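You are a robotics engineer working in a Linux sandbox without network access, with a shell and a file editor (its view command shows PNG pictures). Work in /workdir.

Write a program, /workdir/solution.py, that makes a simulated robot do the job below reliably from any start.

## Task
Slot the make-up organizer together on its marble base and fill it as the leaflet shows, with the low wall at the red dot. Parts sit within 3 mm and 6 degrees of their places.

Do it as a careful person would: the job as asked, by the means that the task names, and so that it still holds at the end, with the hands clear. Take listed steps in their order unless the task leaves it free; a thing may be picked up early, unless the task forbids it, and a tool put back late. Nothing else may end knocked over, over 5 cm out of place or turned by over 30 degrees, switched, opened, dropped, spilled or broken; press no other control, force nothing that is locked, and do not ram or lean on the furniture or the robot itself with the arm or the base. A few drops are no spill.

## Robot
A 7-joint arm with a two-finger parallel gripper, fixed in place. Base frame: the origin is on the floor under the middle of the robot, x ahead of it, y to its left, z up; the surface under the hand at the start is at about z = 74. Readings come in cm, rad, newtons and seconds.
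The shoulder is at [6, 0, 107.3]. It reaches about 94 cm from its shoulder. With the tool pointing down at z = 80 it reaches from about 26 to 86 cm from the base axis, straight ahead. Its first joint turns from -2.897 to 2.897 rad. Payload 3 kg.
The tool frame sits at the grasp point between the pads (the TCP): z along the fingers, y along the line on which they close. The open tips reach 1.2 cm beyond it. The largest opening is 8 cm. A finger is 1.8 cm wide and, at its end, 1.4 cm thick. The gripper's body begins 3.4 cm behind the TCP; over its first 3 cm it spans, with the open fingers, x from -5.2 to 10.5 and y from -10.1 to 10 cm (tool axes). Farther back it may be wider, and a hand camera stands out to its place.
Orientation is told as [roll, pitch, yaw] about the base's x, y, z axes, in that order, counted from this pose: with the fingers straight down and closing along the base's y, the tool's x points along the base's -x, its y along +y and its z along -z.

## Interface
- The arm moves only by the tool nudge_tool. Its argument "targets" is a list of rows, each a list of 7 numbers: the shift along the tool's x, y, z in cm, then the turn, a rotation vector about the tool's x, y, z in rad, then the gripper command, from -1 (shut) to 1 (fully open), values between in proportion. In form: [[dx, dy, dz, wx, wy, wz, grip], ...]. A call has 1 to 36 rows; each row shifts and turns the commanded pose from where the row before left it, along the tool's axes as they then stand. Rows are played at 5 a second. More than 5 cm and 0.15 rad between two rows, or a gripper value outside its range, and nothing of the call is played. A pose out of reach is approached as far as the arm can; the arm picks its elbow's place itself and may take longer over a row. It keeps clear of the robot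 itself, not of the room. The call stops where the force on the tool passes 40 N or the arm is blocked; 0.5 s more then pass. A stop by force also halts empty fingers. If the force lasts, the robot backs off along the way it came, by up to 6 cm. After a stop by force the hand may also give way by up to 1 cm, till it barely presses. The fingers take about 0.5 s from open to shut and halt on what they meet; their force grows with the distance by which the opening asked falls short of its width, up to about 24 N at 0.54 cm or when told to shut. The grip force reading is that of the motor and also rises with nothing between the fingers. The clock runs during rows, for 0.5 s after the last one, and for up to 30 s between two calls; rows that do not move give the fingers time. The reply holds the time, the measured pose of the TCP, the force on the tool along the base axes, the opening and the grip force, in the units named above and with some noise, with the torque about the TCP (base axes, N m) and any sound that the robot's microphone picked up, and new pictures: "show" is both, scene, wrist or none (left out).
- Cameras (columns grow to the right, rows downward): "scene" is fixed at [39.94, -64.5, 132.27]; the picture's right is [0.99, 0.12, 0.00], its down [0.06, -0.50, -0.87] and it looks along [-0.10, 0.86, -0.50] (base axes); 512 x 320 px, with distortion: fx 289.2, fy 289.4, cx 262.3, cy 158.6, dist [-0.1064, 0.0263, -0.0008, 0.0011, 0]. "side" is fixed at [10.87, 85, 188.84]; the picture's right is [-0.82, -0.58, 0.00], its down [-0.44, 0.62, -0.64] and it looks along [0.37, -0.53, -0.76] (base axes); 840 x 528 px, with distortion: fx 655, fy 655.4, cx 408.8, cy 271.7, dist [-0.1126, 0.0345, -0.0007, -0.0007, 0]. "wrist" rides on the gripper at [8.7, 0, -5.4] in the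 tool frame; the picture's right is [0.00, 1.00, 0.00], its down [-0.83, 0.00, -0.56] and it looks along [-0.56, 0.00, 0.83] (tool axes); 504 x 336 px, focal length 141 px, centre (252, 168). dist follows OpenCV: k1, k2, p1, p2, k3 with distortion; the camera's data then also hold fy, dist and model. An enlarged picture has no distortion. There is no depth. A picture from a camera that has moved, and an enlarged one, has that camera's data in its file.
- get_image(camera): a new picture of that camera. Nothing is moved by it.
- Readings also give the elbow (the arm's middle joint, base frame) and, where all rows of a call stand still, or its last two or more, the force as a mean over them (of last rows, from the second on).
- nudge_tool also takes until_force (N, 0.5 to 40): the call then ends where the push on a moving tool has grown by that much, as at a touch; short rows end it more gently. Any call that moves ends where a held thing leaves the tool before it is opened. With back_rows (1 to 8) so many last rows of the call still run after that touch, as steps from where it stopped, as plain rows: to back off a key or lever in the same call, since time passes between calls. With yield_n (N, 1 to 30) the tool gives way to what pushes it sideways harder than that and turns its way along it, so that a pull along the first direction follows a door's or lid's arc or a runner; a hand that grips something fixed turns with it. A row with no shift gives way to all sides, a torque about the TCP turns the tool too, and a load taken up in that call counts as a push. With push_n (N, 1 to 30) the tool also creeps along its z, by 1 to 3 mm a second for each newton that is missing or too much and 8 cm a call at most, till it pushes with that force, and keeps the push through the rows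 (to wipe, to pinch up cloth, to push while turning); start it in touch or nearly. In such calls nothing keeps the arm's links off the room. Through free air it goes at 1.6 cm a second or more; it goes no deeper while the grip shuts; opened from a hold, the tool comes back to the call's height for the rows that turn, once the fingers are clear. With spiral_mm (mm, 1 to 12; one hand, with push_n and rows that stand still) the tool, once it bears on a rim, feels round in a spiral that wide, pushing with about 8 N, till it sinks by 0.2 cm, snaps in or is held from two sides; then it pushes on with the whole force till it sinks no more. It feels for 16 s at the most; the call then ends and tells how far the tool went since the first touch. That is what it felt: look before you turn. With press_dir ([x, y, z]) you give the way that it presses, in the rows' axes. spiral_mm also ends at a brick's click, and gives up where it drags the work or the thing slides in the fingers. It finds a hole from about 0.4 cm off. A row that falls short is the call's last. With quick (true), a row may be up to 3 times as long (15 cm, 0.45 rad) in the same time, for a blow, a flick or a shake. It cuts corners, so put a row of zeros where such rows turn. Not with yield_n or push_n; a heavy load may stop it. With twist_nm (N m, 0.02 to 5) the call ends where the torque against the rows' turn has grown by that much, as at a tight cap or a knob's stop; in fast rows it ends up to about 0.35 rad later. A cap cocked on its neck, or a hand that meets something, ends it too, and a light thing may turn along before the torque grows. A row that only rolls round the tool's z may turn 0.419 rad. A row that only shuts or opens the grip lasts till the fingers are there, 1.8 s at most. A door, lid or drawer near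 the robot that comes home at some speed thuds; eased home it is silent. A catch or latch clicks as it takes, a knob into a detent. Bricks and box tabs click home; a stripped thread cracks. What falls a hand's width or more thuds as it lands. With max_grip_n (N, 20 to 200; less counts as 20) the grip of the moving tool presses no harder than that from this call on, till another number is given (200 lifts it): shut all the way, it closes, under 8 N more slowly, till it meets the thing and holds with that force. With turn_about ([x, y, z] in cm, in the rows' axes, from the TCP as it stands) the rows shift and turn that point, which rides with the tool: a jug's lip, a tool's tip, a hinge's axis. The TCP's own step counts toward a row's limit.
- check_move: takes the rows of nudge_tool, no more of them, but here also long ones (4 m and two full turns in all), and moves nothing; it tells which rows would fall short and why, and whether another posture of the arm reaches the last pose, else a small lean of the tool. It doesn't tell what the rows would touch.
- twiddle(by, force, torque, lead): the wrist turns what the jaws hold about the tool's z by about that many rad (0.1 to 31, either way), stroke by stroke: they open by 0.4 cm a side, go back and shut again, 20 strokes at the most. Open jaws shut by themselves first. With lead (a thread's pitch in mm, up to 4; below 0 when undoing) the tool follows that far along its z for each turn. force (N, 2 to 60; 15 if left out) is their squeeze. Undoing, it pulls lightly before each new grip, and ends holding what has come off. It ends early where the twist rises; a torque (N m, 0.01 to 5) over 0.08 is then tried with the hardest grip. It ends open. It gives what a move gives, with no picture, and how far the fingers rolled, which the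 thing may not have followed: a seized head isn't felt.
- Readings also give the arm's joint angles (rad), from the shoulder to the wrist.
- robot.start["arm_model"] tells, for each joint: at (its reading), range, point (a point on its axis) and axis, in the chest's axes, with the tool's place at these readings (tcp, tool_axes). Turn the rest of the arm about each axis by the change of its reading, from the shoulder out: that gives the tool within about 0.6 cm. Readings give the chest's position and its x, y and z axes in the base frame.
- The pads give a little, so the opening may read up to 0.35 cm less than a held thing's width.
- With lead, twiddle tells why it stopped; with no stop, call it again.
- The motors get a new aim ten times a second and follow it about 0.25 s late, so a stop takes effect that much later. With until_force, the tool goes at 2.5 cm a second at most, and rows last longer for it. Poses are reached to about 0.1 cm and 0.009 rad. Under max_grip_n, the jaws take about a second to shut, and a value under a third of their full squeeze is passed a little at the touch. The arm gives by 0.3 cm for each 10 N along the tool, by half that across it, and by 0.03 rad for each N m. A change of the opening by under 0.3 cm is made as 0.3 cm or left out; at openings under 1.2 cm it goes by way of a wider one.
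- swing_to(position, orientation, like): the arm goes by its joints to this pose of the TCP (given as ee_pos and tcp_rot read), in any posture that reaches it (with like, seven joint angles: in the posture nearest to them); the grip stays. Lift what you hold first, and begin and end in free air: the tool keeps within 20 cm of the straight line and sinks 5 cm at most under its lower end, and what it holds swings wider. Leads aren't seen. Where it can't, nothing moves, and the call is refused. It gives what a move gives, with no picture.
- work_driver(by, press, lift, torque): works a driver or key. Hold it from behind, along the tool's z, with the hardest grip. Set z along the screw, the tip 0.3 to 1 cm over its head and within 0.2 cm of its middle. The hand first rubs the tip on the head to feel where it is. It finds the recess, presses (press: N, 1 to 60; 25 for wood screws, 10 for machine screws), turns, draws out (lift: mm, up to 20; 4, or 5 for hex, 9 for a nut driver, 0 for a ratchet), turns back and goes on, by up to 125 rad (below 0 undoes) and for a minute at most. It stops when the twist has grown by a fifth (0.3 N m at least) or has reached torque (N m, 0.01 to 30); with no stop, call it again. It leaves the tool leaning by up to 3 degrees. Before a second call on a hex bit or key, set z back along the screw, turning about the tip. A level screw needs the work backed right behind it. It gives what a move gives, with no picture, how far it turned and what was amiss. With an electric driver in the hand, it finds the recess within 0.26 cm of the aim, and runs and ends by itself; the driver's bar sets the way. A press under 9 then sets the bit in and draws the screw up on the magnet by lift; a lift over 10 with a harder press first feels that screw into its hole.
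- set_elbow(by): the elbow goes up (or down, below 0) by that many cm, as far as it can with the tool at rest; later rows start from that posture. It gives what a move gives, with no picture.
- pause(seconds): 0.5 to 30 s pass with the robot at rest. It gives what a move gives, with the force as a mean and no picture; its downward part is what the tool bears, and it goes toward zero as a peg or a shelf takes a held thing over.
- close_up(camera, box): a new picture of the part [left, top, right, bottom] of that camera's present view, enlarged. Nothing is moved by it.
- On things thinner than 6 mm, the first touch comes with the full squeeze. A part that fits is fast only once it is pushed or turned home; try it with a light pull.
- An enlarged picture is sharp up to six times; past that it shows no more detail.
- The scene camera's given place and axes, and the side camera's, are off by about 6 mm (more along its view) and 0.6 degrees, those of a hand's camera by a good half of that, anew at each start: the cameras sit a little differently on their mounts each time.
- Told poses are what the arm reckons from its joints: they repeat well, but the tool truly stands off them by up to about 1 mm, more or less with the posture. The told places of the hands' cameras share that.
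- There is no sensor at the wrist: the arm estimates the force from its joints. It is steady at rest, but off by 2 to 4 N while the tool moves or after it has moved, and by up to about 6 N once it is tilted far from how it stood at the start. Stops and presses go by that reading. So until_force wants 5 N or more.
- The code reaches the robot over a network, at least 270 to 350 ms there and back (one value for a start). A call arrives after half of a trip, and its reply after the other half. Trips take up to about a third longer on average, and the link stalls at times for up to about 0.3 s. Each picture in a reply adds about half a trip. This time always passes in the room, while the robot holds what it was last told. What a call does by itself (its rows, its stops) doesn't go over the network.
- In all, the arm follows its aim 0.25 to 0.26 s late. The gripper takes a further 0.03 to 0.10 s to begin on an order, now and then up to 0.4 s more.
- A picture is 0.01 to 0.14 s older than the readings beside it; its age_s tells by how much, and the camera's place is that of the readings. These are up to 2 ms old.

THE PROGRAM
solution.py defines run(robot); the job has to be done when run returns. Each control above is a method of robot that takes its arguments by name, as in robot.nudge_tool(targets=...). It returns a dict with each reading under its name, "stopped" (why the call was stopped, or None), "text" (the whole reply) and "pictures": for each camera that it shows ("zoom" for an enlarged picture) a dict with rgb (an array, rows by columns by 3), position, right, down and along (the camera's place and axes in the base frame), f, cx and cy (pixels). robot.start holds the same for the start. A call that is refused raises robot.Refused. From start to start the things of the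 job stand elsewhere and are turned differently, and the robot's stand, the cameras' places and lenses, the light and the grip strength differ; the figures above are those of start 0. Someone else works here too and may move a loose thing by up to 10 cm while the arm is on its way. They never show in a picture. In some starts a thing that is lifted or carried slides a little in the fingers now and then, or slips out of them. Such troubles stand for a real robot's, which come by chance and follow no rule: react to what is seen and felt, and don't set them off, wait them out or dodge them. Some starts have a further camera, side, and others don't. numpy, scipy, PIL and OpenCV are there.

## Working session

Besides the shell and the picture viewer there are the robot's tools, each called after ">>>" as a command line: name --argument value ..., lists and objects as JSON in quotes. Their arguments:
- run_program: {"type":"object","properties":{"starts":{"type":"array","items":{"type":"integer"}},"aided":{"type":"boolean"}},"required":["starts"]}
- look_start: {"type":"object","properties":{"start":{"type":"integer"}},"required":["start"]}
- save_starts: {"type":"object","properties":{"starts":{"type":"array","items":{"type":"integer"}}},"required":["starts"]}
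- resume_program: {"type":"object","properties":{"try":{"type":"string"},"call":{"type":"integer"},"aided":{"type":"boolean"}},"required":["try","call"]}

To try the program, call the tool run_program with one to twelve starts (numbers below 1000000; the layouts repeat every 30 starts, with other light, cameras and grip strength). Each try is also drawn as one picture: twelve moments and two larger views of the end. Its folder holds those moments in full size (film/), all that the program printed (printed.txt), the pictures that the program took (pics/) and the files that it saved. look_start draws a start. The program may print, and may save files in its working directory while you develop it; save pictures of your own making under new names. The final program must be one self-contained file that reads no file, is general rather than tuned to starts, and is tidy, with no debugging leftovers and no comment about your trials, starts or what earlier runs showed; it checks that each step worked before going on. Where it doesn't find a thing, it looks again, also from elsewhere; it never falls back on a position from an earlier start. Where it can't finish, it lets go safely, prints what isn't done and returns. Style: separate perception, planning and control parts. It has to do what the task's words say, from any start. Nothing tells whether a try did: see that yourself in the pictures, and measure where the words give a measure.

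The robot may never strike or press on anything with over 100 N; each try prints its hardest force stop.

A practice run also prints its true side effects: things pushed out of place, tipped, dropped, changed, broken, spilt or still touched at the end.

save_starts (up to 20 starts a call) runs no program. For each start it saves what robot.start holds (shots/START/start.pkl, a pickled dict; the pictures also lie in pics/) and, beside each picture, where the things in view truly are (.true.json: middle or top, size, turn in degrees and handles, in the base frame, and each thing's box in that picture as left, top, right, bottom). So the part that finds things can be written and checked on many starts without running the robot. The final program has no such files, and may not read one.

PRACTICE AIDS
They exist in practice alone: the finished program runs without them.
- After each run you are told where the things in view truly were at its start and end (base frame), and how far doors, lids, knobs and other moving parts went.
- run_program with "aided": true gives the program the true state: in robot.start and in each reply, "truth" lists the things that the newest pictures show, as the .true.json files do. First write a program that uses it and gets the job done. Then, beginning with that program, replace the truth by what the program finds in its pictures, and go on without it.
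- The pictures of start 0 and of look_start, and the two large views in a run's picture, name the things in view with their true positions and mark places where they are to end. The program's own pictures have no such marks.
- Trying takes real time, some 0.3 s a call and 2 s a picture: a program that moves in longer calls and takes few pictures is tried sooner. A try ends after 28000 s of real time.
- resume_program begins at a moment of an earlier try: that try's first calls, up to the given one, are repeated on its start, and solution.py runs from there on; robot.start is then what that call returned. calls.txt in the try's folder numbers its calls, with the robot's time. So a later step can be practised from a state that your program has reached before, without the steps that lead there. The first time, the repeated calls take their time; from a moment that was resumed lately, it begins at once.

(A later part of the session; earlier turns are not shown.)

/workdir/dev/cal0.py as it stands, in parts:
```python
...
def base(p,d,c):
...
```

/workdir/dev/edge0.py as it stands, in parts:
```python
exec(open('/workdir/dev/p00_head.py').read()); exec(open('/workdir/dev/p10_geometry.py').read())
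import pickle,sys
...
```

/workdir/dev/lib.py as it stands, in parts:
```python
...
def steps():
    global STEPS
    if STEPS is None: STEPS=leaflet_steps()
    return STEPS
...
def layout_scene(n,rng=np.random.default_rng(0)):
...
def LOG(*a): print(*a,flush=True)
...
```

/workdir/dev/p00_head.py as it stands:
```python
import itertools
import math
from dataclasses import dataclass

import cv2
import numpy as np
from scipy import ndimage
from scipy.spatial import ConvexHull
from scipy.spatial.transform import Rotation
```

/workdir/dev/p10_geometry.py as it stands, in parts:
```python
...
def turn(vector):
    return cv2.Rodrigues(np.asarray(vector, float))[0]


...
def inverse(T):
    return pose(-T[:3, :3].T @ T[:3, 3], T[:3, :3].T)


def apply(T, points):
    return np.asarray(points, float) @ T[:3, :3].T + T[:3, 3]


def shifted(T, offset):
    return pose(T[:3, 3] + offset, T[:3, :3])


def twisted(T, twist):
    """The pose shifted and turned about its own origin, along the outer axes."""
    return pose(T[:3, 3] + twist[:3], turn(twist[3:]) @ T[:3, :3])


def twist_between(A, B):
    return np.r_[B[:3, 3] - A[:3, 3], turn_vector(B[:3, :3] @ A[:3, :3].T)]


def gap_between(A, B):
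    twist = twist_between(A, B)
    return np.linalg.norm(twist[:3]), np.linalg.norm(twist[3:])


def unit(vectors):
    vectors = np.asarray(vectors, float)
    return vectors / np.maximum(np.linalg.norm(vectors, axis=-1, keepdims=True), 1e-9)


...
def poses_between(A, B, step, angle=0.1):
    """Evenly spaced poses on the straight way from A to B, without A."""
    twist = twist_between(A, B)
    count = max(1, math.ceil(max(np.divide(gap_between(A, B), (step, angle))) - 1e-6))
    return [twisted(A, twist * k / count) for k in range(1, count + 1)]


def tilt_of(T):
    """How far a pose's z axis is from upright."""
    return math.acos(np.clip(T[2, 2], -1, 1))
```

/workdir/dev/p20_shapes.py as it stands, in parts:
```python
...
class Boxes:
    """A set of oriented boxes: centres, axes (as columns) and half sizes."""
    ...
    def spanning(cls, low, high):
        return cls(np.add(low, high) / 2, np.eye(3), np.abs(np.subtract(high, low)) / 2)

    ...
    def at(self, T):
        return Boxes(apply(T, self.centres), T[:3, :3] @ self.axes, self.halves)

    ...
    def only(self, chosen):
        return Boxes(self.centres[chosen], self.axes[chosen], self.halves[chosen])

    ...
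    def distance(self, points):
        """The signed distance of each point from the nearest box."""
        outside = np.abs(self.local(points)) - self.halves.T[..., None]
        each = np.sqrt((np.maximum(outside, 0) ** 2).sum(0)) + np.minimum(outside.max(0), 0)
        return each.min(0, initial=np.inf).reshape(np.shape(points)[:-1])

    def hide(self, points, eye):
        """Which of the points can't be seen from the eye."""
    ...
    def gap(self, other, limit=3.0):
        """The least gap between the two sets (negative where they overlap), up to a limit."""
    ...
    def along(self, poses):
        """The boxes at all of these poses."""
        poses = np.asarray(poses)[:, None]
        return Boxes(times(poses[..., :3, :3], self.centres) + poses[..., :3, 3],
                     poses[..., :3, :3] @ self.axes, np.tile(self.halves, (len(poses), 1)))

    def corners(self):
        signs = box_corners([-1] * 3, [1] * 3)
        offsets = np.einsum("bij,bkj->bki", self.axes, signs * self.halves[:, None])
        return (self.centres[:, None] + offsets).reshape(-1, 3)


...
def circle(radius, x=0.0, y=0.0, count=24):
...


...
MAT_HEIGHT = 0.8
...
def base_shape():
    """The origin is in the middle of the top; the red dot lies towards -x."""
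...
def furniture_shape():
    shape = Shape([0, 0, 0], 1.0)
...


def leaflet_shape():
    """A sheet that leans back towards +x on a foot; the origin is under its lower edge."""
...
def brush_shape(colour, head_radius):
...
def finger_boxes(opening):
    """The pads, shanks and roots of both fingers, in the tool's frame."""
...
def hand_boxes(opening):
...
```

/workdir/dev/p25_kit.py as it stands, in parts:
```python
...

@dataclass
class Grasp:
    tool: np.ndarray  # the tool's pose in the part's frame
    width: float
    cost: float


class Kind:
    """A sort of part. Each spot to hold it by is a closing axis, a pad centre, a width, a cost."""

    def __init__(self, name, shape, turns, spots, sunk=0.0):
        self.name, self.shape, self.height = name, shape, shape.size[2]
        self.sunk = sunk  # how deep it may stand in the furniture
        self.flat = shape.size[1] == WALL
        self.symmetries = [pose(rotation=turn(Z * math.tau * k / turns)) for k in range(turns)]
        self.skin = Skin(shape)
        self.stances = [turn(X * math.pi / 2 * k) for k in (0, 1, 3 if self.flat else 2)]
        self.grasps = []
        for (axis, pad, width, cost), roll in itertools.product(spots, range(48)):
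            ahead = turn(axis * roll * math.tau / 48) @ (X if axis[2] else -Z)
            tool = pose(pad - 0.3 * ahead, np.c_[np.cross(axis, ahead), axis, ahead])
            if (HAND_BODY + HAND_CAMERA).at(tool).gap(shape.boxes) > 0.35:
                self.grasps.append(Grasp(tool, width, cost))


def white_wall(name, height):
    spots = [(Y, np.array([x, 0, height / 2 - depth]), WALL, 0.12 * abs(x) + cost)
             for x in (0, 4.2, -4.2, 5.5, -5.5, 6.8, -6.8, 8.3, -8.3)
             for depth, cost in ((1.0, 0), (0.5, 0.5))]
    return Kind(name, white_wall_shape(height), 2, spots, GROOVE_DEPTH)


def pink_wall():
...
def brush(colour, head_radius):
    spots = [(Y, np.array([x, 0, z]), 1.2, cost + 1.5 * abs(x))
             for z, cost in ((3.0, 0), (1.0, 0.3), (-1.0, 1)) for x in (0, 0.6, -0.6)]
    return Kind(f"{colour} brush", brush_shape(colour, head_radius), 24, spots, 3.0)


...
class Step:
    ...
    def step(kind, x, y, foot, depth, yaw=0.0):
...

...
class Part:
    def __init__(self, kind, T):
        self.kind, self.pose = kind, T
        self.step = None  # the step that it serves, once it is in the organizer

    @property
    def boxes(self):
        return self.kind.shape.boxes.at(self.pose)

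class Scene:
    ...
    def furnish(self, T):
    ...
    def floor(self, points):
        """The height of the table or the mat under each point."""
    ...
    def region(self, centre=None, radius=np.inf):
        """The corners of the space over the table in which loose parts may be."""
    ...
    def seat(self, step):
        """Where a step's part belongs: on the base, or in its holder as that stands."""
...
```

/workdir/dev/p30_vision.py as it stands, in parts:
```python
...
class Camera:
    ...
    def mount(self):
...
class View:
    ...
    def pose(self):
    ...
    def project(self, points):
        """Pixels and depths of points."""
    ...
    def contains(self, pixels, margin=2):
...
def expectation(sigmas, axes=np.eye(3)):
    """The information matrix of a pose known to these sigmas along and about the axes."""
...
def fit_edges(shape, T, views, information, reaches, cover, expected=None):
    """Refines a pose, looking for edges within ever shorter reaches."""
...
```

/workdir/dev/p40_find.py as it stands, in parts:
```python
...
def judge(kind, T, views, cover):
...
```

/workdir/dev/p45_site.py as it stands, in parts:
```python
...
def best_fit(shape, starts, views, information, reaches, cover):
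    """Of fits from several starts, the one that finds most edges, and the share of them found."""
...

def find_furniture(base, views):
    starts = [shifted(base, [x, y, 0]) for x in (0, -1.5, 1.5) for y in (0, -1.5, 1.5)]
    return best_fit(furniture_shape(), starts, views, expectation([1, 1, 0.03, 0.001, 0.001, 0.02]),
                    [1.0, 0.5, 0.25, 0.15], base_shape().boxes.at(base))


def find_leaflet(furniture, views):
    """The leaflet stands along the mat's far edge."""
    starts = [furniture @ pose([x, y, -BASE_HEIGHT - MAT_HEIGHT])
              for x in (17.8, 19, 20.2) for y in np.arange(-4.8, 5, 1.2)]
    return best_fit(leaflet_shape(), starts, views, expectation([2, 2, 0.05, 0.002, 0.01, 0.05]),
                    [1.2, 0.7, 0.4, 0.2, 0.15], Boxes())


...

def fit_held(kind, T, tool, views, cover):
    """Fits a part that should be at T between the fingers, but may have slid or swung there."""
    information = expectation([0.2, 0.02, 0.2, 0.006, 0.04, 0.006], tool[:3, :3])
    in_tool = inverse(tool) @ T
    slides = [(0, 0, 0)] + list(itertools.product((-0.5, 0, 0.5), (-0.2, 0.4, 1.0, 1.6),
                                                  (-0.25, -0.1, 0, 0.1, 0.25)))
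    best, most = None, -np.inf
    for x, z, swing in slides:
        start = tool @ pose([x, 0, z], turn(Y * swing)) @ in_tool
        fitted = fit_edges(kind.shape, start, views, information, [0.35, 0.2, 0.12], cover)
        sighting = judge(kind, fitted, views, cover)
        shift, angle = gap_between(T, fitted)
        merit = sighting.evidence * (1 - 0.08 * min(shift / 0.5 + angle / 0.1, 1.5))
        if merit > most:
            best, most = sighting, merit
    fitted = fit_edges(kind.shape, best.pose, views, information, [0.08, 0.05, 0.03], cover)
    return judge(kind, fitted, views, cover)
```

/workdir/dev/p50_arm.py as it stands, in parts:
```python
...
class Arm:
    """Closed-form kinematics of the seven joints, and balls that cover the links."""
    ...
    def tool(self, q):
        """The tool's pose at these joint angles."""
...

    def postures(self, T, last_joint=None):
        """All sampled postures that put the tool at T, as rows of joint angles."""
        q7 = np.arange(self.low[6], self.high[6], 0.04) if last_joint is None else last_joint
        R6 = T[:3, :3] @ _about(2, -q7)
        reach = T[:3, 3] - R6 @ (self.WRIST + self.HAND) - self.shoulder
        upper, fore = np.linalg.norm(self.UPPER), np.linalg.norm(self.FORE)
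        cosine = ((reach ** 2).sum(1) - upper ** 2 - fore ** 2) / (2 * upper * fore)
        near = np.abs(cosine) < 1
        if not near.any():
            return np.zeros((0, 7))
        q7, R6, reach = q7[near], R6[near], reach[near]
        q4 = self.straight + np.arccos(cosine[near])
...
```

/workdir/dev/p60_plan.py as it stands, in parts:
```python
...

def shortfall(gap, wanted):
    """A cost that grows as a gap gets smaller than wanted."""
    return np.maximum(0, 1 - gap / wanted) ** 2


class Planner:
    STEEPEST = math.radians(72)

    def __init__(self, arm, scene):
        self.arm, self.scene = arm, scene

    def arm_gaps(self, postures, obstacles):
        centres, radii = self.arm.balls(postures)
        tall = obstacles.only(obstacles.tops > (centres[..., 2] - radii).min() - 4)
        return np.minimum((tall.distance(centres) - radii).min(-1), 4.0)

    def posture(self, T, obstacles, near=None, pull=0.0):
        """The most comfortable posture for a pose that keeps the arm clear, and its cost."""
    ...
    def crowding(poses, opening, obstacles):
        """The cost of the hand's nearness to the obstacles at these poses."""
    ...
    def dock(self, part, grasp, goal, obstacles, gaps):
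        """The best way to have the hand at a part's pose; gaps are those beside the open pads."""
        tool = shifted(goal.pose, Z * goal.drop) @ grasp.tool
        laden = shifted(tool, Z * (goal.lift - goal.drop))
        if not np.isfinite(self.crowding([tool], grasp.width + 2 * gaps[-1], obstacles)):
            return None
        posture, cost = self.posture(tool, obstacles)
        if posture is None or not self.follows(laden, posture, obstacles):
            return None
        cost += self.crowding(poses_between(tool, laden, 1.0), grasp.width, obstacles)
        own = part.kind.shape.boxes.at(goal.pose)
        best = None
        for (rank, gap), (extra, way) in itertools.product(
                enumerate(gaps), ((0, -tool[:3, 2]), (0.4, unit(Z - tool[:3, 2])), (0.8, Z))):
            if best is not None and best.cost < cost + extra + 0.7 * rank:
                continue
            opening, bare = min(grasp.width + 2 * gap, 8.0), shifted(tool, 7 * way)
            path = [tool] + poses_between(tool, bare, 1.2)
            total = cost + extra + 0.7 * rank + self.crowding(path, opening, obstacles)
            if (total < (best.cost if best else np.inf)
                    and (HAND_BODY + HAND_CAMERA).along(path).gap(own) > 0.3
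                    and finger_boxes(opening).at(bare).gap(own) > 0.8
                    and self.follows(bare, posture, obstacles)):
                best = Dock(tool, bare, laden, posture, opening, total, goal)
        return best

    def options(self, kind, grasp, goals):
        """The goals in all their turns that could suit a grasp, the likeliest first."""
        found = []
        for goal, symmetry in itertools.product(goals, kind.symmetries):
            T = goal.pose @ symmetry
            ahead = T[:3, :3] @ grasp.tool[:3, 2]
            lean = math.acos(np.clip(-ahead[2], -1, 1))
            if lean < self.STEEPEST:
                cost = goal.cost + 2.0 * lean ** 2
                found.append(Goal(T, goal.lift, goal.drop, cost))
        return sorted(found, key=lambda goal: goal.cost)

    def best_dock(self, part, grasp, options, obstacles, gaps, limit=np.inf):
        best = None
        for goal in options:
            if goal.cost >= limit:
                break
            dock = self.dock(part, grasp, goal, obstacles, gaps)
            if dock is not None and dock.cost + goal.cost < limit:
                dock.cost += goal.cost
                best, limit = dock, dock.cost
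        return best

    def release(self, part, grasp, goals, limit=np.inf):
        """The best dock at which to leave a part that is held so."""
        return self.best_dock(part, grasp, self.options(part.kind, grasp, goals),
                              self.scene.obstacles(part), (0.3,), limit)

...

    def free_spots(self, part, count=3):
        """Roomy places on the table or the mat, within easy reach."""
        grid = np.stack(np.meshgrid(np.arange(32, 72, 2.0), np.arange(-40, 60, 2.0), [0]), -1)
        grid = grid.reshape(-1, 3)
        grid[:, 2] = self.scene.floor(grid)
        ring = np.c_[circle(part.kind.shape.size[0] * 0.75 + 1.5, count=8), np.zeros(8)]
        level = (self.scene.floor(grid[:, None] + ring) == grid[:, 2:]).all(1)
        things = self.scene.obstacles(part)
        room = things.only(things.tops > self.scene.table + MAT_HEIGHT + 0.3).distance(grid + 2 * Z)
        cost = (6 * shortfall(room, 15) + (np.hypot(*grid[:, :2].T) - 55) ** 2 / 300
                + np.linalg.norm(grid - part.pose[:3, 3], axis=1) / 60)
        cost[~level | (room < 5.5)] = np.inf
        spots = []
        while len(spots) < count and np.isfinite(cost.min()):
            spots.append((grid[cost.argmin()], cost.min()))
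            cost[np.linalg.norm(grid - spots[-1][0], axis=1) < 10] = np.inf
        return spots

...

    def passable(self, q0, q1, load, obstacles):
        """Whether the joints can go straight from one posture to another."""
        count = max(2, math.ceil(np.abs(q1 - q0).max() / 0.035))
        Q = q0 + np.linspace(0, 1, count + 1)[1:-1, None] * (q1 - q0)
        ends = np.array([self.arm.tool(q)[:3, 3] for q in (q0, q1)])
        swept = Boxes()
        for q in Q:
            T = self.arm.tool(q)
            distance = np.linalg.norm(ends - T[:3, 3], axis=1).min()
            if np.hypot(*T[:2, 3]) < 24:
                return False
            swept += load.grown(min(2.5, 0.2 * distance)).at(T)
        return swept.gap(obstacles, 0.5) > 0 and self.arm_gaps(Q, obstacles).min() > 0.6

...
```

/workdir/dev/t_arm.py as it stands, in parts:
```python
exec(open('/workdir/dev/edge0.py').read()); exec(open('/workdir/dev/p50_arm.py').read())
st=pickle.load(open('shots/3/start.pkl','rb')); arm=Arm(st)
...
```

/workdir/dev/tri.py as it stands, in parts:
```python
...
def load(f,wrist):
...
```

View /workdir/pics/a.png

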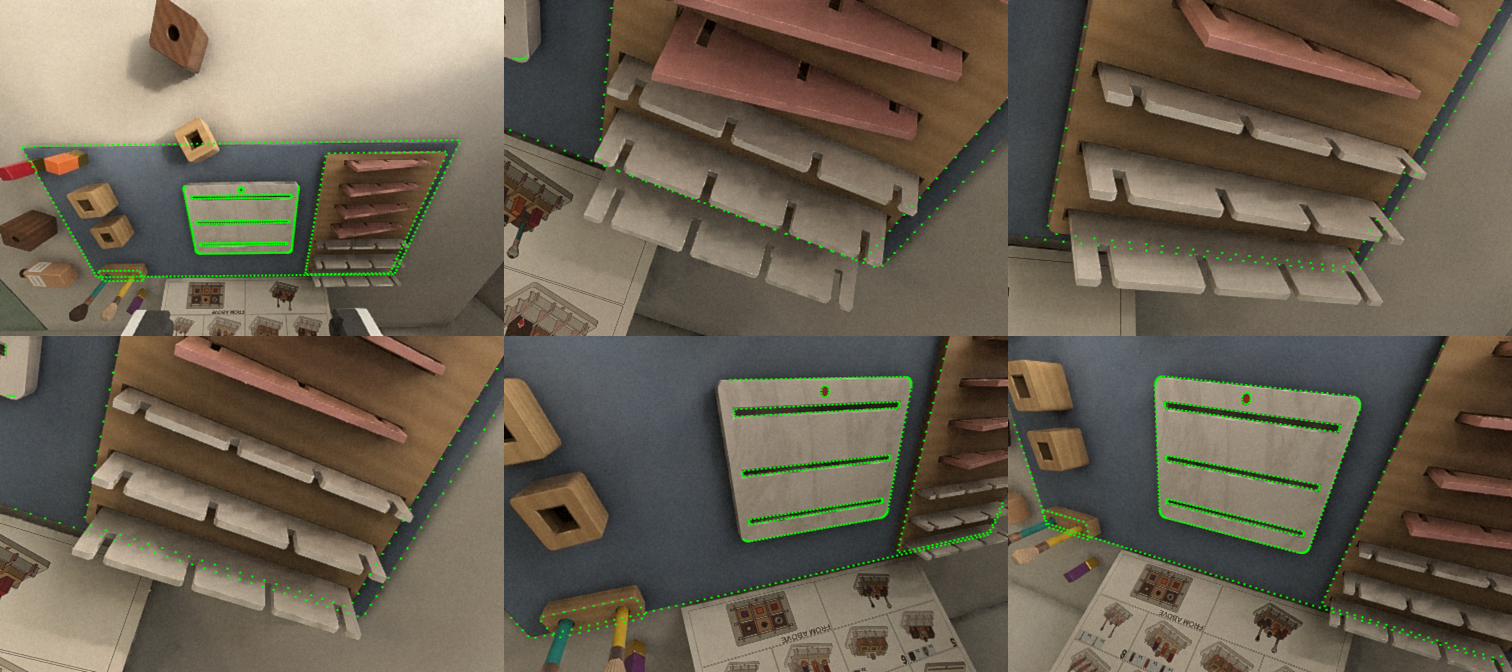

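```bash
cd /workdir/dev; df -h /workdir | tail -1; python3 - <<'E'
s=open('p45_site.py').read()
a=s.index("def find_furniture"); b=s.index("def find_leaflet")
s=s[:a]+'''def find_furniture(base, views):
    """The mat, the rack and the stand lie around the base."""
    cover = (base_shape().boxes + Boxes.spanning([-11.5, 17, -0.5], [14, 35, 4])).at(base)
    information = expectation([1, 1, 0.03, 0.001, 0.001, 0.02])
    T, share = best_fit(furniture_shape(), [base], views, information, [0.3, 0.15], cover)
    if share > 0.4:
        return T, share
    starts = [shifted(base, [x, y, 0]) for x, y in itertools.product((0, -2, 2, -4, 4), repeat=2)]
    return best_fit(furniture_shape(), starts, views, information, [1.2, 0.6, 0.3, 0.15], cover)


'''+s[b:]
a=s.index("def fit_held")
s=s[:a]+'''def fit_held(kind, T, tool, views, cover):
    """Fits a part that should be at T between the fingers, but may have slid or swung there."""
    def fit(start, play, reaches):
        information = expectation([play, 0.02, play, 0.006, 0.15 * play, 0.006], tool[:3, :3])
        fitted = fit_edges(kind.shape, start, views, information, reaches, cover)
        return judge(kind, fitted, views, cover)

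    firm = fit(T, 0.05, [0.15, 0.08, 0.05, 0.03])
    starts = [tool @ pose([x, 0, z], turn(Y * swing)) @ inverse(tool) @ T for x, z, swing in
              itertools.product((-0.5, 0, 0.5), (0, 0.6, 1.2), (-0.25, -0.1, 0, 0.1, 0.25))]
    slid = max((fit(start, 0.3, [0.35, 0.2, 0.12]) for start in starts),
               key=lambda sighting: sighting.evidence)
    slid = fit(slid.pose, 0.3, [0.08, 0.05, 0.03])
    LOG('  held firm %.2f %.2f %.1f' % (firm.colour, firm.edges, firm.evidence), twist_between(inverse(tool) @ T, inverse(tool) @ firm.pose)[[0, 1, 2, 4]], 'slid %.2f %.2f %.1f' % (slid.colour, slid.edges, slid.evidence), twist_between(inverse(tool) @ T, inverse(tool) @ slid.pose)[[0, 1, 2, 4]])  #DEV
    return slid if slid.edges > firm.edges + 0.04 and slid.evidence > firm.evidence else firm


def clear_views(part, views, cover, least=0.4):
    """The views that show at least this share of what the part turns towards them."""
    def shown(view):
        points = apply(part.pose, part.kind.skin.points)
        facing = ((view.eye - points) * (part.kind.skin.normals @ part.pose[:3, :3].T)).sum(1) > 0
        points = points[facing]
        return (view.contains(view.project(points)[0])
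                & ~(cover + view.hand).hide(points, view.eye)).mean()

    return [view for view in views if shown(view) >= least]
'''
open('p45_site.py','w').write(s)

s=open('p50_arm.py').read()
s=s.replace('''    def postures(self, T, last_joint=None):
        """All sampled postures that put the tool at T, as rows of joint angles."""
        q7 = np.arange(self.low[6], self.high[6], 0.04) if last_joint is None else last_joint
''','''    def may_reach(self, T):
        """A quick test that rules out poses beyond the stretched arm."""
        offset = (T[:3, 3] - self.shoulder) @ T[:3, :3] - self.HAND
        wrist = math.hypot(math.hypot(*offset[:2]) + self.WRIST[0], offset[2])
        return wrist < np.linalg.norm(self.UPPER) + np.linalg.norm(self.FORE) - 0.4

    def postures(self, T):
        """All sampled postures that put the tool at T, as rows of joint angles."""
        q7 = np.arange(self.low[6], self.high[6], 0.04)
''')
open('p50_arm.py','w').write(s)

s=open('p60_plan.py').read()
a=s.index("@dataclass\nclass Dock"); b=s.index("def shortfall")
s=s[:a]+'''@dataclass
class Goal:
    """A pose of a part, the way up that frees it, and from how high it may be let go."""
    pose: np.ndarray
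    lift: float = 2.5
    drop: float = 0.0
    cost: float = 0.0
    actual: np.ndarray = None  # where the part is, if the closing fingers are to turn it first


@dataclass
class Dock:
    """A pose at which a part is taken or left, and the ways there with and without it."""
    tool: np.ndarray
    bare: np.ndarray
    laden: np.ndarray
    posture: np.ndarray
    opening: float
    cost: float
    goal: Goal


@dataclass
class Move:
    part: Part
    grasp: Grasp
    take: Dock
    leave: Dock
    step: Step = None  # none where the part is only put down elsewhere


'''+s[b:]
s=s.replace('''    STEEPEST = math.radians(72)
''','''    STEEPEST = math.radians(72)
    LEAVING_GAPS = (0.4, 0.8, 1.25)  # beside the open pads, the best first
''')
s=s.replace('''        if not np.isfinite(self.crowding([tool], grasp.width + 2 * gaps[-1], obstacles)):
            return None
''','''        if not (self.arm.may_reach(tool)
                and np.isfinite(self.crowding([tool], grasp.width + 2 * min(gaps), obstacles))):
            return None
''')
s=s.replace("own = part.kind.shape.boxes.at(goal.pose)\n","own = part.kind.shape.boxes.at(goal.pose if goal.actual is None else goal.actual)\n")
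s=s.replace('''                    and finger_boxes(opening).at(bare).gap(own) > 0.8
''','''                    and finger_boxes(opening).along(path).gap(own) > 0.25
                    and finger_boxes(opening).at(bare).gap(own) > 0.8
''')
a=s.index("    def options("); b=s.index("    def best_dock")
s=s[:a]+'''    def options(self, grasp, goals, symmetries):
        """The goals in all their turns that could suit a grasp, the likeliest first."""
        found = []
        for goal in goals:
            poses = goal.pose @ symmetries
            leans = np.arccos(np.clip(-poses[:, 2, :3] @ grasp.tool[:3, 2], -1, 1))
            found += [replace(goal, pose=T, cost=goal.cost + 2 * lean ** 2)
                      for T, lean in zip(poses, leans) if lean < self.STEEPEST]
        return sorted(found, key=lambda goal: goal.cost)

'''+s[b:]
a=s.index("    def release("); b=s.index("    def free_spots")
s=s[:a]+'''    def release(self, part, grasp, goals, symmetries):
        """The best dock at which to leave a part that is held so."""
        return self.best_dock(part, grasp, self.options(grasp, goals, symmetries),
                              self.scene.obstacles(part), self.LEAVING_GAPS)

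    def sources(self, part, rough):
        """The poses at which a part can be gripped; a rough grip turns it as the fingers close."""
        T, shape = part.pose, part.kind.shape
        around, lift = self.scene.obstacles(part), 1.3
        while lift < 7 and shape.boxes.at(shifted(T, Z * lift)).gap(around) < 0.2:
            lift += 0.4
        if not rough:
            return [Goal(T, lift + 1.2)]
        if part.kind.flat:
            top = pose(Z * (part.kind.height / 2 - 0.8))
            poses = [T @ top @ pose(rotation=turn(X * lean)) @ inverse(top)
                     for lean in (0.07, -0.07, 0.14, -0.14, 0.21, -0.21)]
        else:
            poses = [twisted(T, np.r_[0, 0, 0, Z * sign * yaw])
                     for yaw in (0.17, 0.35, 0.52, 0.68) for sign in (1, -1)]
        weight = 12 if part.kind.flat else 3
        return [Goal(turned, lift + 1.2, cost=weight * gap_between(T, turned)[1], actual=T)
                for turned in poses]

    def transfer(self, part, goals, ignoring=(), rough=False):
        """The grasp and the two docks that best bring a part to one of the goals."""
        kind, obstacles = part.kind, self.scene.obstacles(part, *ignoring)
        gaps = (0.6, 0.4) if kind.flat else (1.6, 1.1) if rough else (1.1, 0.6, 0.35)
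        sources, candidates = self.sources(part, rough), []
        for grasp in kind.grasps:
            here = [goal for goal in self.options(grasp, sources, kind.symmetries)
                    if self.arm.may_reach(goal.pose @ grasp.tool)]
            there = here and self.options(grasp, goals, kind.symmetries)
            if there:
                candidates.append((grasp.cost + here[0].cost + there[0].cost, grasp, here, there))
        best, limit = None, np.inf
        for bound, grasp, here, there in sorted(candidates, key=lambda item: item[0]):
            if bound + 0.5 >= limit:
                break
            take = self.best_dock(part, grasp, here, obstacles, gaps,
                                  limit - grasp.cost - there[0].cost)
            leave = take and self.best_dock(part, grasp, there, obstacles, self.LEAVING_GAPS,
                                            limit - grasp.cost - take.cost)
            if leave:
                best, limit = Move(part, grasp, take, leave), grasp.cost + take.cost + leave.cost
        return best

    @staticmethod
    def seat_goals(step, seat):
        """A holder's cell leaves no room for fingers, so it may slide down the last bit."""
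        drops = (0, 0.6, 1.0, 1.4, 1.9) if "holder" in step.kind.name else (0,)
        return [Goal(seat, step.depth + 1.2, drop, 1.2 * drop) for drop in drops]

    def seating(self, part, step, ignoring=()):
        goals = self.seat_goals(step, self.scene.seat(step))
        move = self.transfer(part, goals, ignoring)
        if move is None and part.kind.flat:
            move = self.transfer(part, goals, ignoring, rough=True)
        return move and replace(move, step=step)

    def shifting(self, part, ignoring=()):
        """A move that leaves a part on a free spot: standing if it can, else lying."""
        for standing, rough in ((True, False), (True, True), (False, False), (False, True)):
            move = self.transfer(part, self.rest_goals(part, standing), ignoring, rough)
            if move:
                return move
        return None

    def in_the_way(self, other, move):
        for dock in (move.take, move.leave):
            path = [dock.tool] + poses_between(dock.tool, dock.bare, 1.2) + [dock.laden]
            if (self.crowding(path, dock.opening, other.boxes) > 2.5
                    or self.arm_gaps(dock.posture[None], other.boxes)[0] < 2):
                return True
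        return False

    def next_move(self, step):
        """The next move towards a step: it may first bring the part nearer or clear the way."""
        loose = self.scene.loose()
        parts = sorted((part for part in loose if part.kind is step.kind),
                       key=lambda part: (part.troubles, np.hypot(*part.pose[:2, 3])))
        awkward = [part for part in parts if not part.handy]
        moves = itertools.chain((self.seating(part, step) for part in parts),
                                (self.shifting(part) for part in awkward))
        move = next(filter(None, moves), None)
        if move:
            return move
        movable = [part for part in loose if not part.kind.flat]
        hopes = itertools.chain((self.seating(part, step, movable) for part in parts),
                                (self.shifting(part, movable) for part in awkward))
        for hope in filter(None, hopes):
            blockers = [part for part in movable
                        if part is not hope.part and self.in_the_way(part, hope)]
            LOG('  blockers', [part.kind.name for part in blockers])  #DEV
            for part in sorted(blockers, key=lambda part: np.hypot(*part.pose[:2, 3])):
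                move = self.shifting(part)
                if move:
                    return move
        return None

'''+s[b:]
a=s.index("    def free_spots"); b=s.index("    def passable")
s=s[:a]+'''    def free_spots(self, part, radius, count=3):
        """Roomy, level places on the table or the mat, within easy reach."""
        low, high = self.scene.region()
        ticks = [np.arange(a + radius + 3, b - radius - 3, 2.0) for a, b in zip(low[:2], high[:2])]
        grid = np.stack(np.meshgrid(*ticks, [0]), -1).reshape(-1, 3)
        grid[:, 2] = self.scene.floor(grid)
        ring = np.c_[circle(radius + 1.5, count=8), np.zeros(8)]
        level = (self.scene.floor(grid[:, None] + ring) == grid[:, 2:]).all(1)
        things = self.scene.obstacles(part)
        room = things.only(things.tops > self.scene.table + MAT_HEIGHT + 0.3).distance(grid + 2 * Z)
        cost = (6 * shortfall(room, radius + 12) + (np.hypot(*grid[:, :2].T) - 55) ** 2 / 200
                + np.linalg.norm(grid - part.pose[:3, 3], axis=1) / 80
                + 8 * shortfall(np.linalg.norm(grid - self.scene.base[:3, 3], axis=1), 32))
        cost[~level | (room < radius + 2.5)] = np.inf
        spots = []
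        while len(spots) < count and np.isfinite(cost.min()):
            spots.append((grid[cost.argmin()], cost.min()))
            cost[np.linalg.norm(grid - spots[-1][0], axis=1) < 10] = np.inf
        return spots

    def rest_goals(self, part, standing):
        """Poses in which a part can be left on the table, to be taken anew."""
        kind = part.kind
        if kind.flat or (standing and kind.sunk):
            return []
        stance = pose(Z * kind.height / 2) if standing else kind.lying
        radius = 0.7 * kind.shape.size[0] if standing else 0.55 * kind.height
        return [Goal(pose(spot, turn(Z * (math.atan2(spot[1], spot[0]) + yaw))) @ stance, cost=cost)
                for spot, cost in self.free_spots(part, radius)
                for yaw in np.arange(2 if standing else 8) * math.pi / 4]

    def viewpoint(self, mount, target, wish, posture, swivel=0.0):
        """A posture high over the table that has the camera on a target, from near a wished place."""
        obstacles, best, least = self.scene.obstacles(), None, np.inf
        outward = unit(wish * [1, 1, 0])
        shifts = [out * outward + side * np.cross(Z, outward) + up * Z for out, side, up in
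                  itertools.product((0, -5, 5, -10, 10, -17, 17, -25), (0, -6, 6), (0, 5, 10))]
        for shift in sorted(shifts, key=np.linalg.norm):
            eye, price = wish + shift, np.linalg.norm(shift) / 4
            if price >= least:
                break
            sight = unit(target - eye)
            price += 2 * obstacles.hide((target - 7 * sight)[None], eye)[0]
            for extra, pitch in itertools.product((0, 0.6, -0.6), (0.3, 0.6)):
                right = turn(Z * (math.atan2(eye[1], eye[0]) + swivel + extra)) @ Y
                right = unit(right - sight * (sight @ right))
                R = np.c_[np.cross(right, sight), right, sight] @ turn(Y * 0.3) @ turn(Y * (0.3 - pitch))
                T = pose(eye - R @ mount[:3, 3], R)
                hand = hand_boxes(8).at(T)
                if (np.hypot(*T[:2, 3]) > 27 and hand.corners()[:, 2].min() > self.scene.table + 14
                        and hand.gap(obstacles) > 2.5):
                    q, cost = self.posture(T, obstacles, posture, 0.05)
                    cost += price + abs(extra) + 2 * (pitch - 0.3)
                    if cost < least:
                        best, least = q, cost
        return best

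'''+s[b:]
s=s.replace("@ turn(Y * 0.3) @ turn(Y * (0.3 - pitch))","@ turn(Y * (0.6 - pitch))")
open('p60_plan.py','w').write(s)

s=open('p00_head.py').read().replace("import dataclass","import dataclass, replace"); open('p00_head.py','w').write(s)
s=open('p25_kit.py').read()
s=s.replace("self.symmetries = [pose(rotation=turn(Z * math.tau * k / turns)) for k in range(turns)]","self.symmetries = np.array([pose(rotation=turn(Z * math.tau * k / turns))\n                                    for k in range(turns)])\n        self.lying = pose(Z * shape.size[0] / 2, turn(Y * math.pi / 2))")
s=s.replace('''    return Kind(f"{colour} brush", brush_shape(colour, head_radius), 24, spots, 3.0)''','''    kind = Kind(f"{colour} brush", brush_shape(colour, head_radius), 24, spots, 3.0)
    slope = (head_radius - 0.58) / 13.9
    kind.lying = pose(Z * (0.58 + 7.5 * slope), turn(Y * (math.pi / 2 - slope)))
    return kind''')
s=s.replace('''        self.step = None  # the step that it serves, once it is in the organizer
''','''        self.step = None  # the step that it serves, once it is in the organizer
        self.handy = False  # whether it has been stood on a free spot
        self.troubles = 0
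''')
open('p25_kit.py','w').write(s)
E
cat > t21.py <<'E'
from lib import *
for n in map(int,sys.argv[1:]):
    st=pickle.load(open(f'../shots/{n}/start.pkl','rb')); sc=layout_scene(n); sc.furnish(sc.base); sc.fixtures.pop('wall'); sc.fixtures['leaflet']=leaflet_shape().boxes.at(sc.base@pose([18.6,-1+(n%5-2)*1.3,-2.6]))
    sc.parts=[p for p in sc.parts if p.boxes.gap(sc.fixtures['leaflet'])>-.5 or print('overlap',p.kind.name) or 1]
    pl=Planner(Arm(st),sc); t0=time.time(); out=[]; LOG=lambda *a:None
    import lib; lib.LOG=lambda *a:None
    for s in steps():
        for k in range(6):
            t1=time.time(); m=pl.next_move(s)
            if m is None: out.append('FAIL:'+s.kind.name+str([p.pose[:2,3].round().tolist() for p in sc.loose() if p.kind is s.kind])); p=[p for p in sc.loose() if p.kind is s.kind][0]; p.pose=sc.seat(s); p.step=s; break
            p=m.part; c=m.grasp.cost+m.take.cost+m.leave.cost
            if not m.step or m.take.goal.actual is not None or c>12: out.append('%s%s%s(%.0f,%.0fs)'%('' if m.step else '>',p.kind.name[:4],'~' if m.take.goal.actual is not None else '',c,time.time()-t1))
            p.pose=m.leave.goal.pose; p.step=m.step; p.handy=tilt_of(p.pose)<.1
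            if m.step: break
        else: out.append('LOOP'+s.kind.name)
    print(n,'%.0fs'%(time.time()-t0),*out,flush=True)
E
export OMP_NUM_THREADS=1 OPENBLAS_NUM_THREADS=1; (timeout 560 python3 t21.py 0 2 4 6 8 10 > o1.txt 2>&1 & timeout 560 python3 t21.py 1 3 5 7 9 11 > o2.txt 2>&1; wait); cat o1.txt o2.txt
```

```text
/dev/vda        252G  2.1G   80G   3% /
0 86s >yell(5,20s) >teal(5,20s) >pale~(8,4s)
2 36s tall~(5,3s)
4 39s >dark~(8,4s)
6 63s FAIL:bottle[[83.0, -43.0]] >yell(5,22s) >teal(5,14s)
8 28s
10 51s >yell(5,21s) >teal(5,14s)
1 34s FAIL:dark holder[[89.0, -27.0]]
3 27s tall~(6,1s)
5 61s >bott(5,1s) >yell(5,26s) >pale~(7,5s)
7 36s
9 87s tall~(5,3s) >yell(5,26s) >teal(5,21s) >pale~(5,5s)
11 68s >yell(5,24s) >teal(5,21s) >red ~(5,3s)
```

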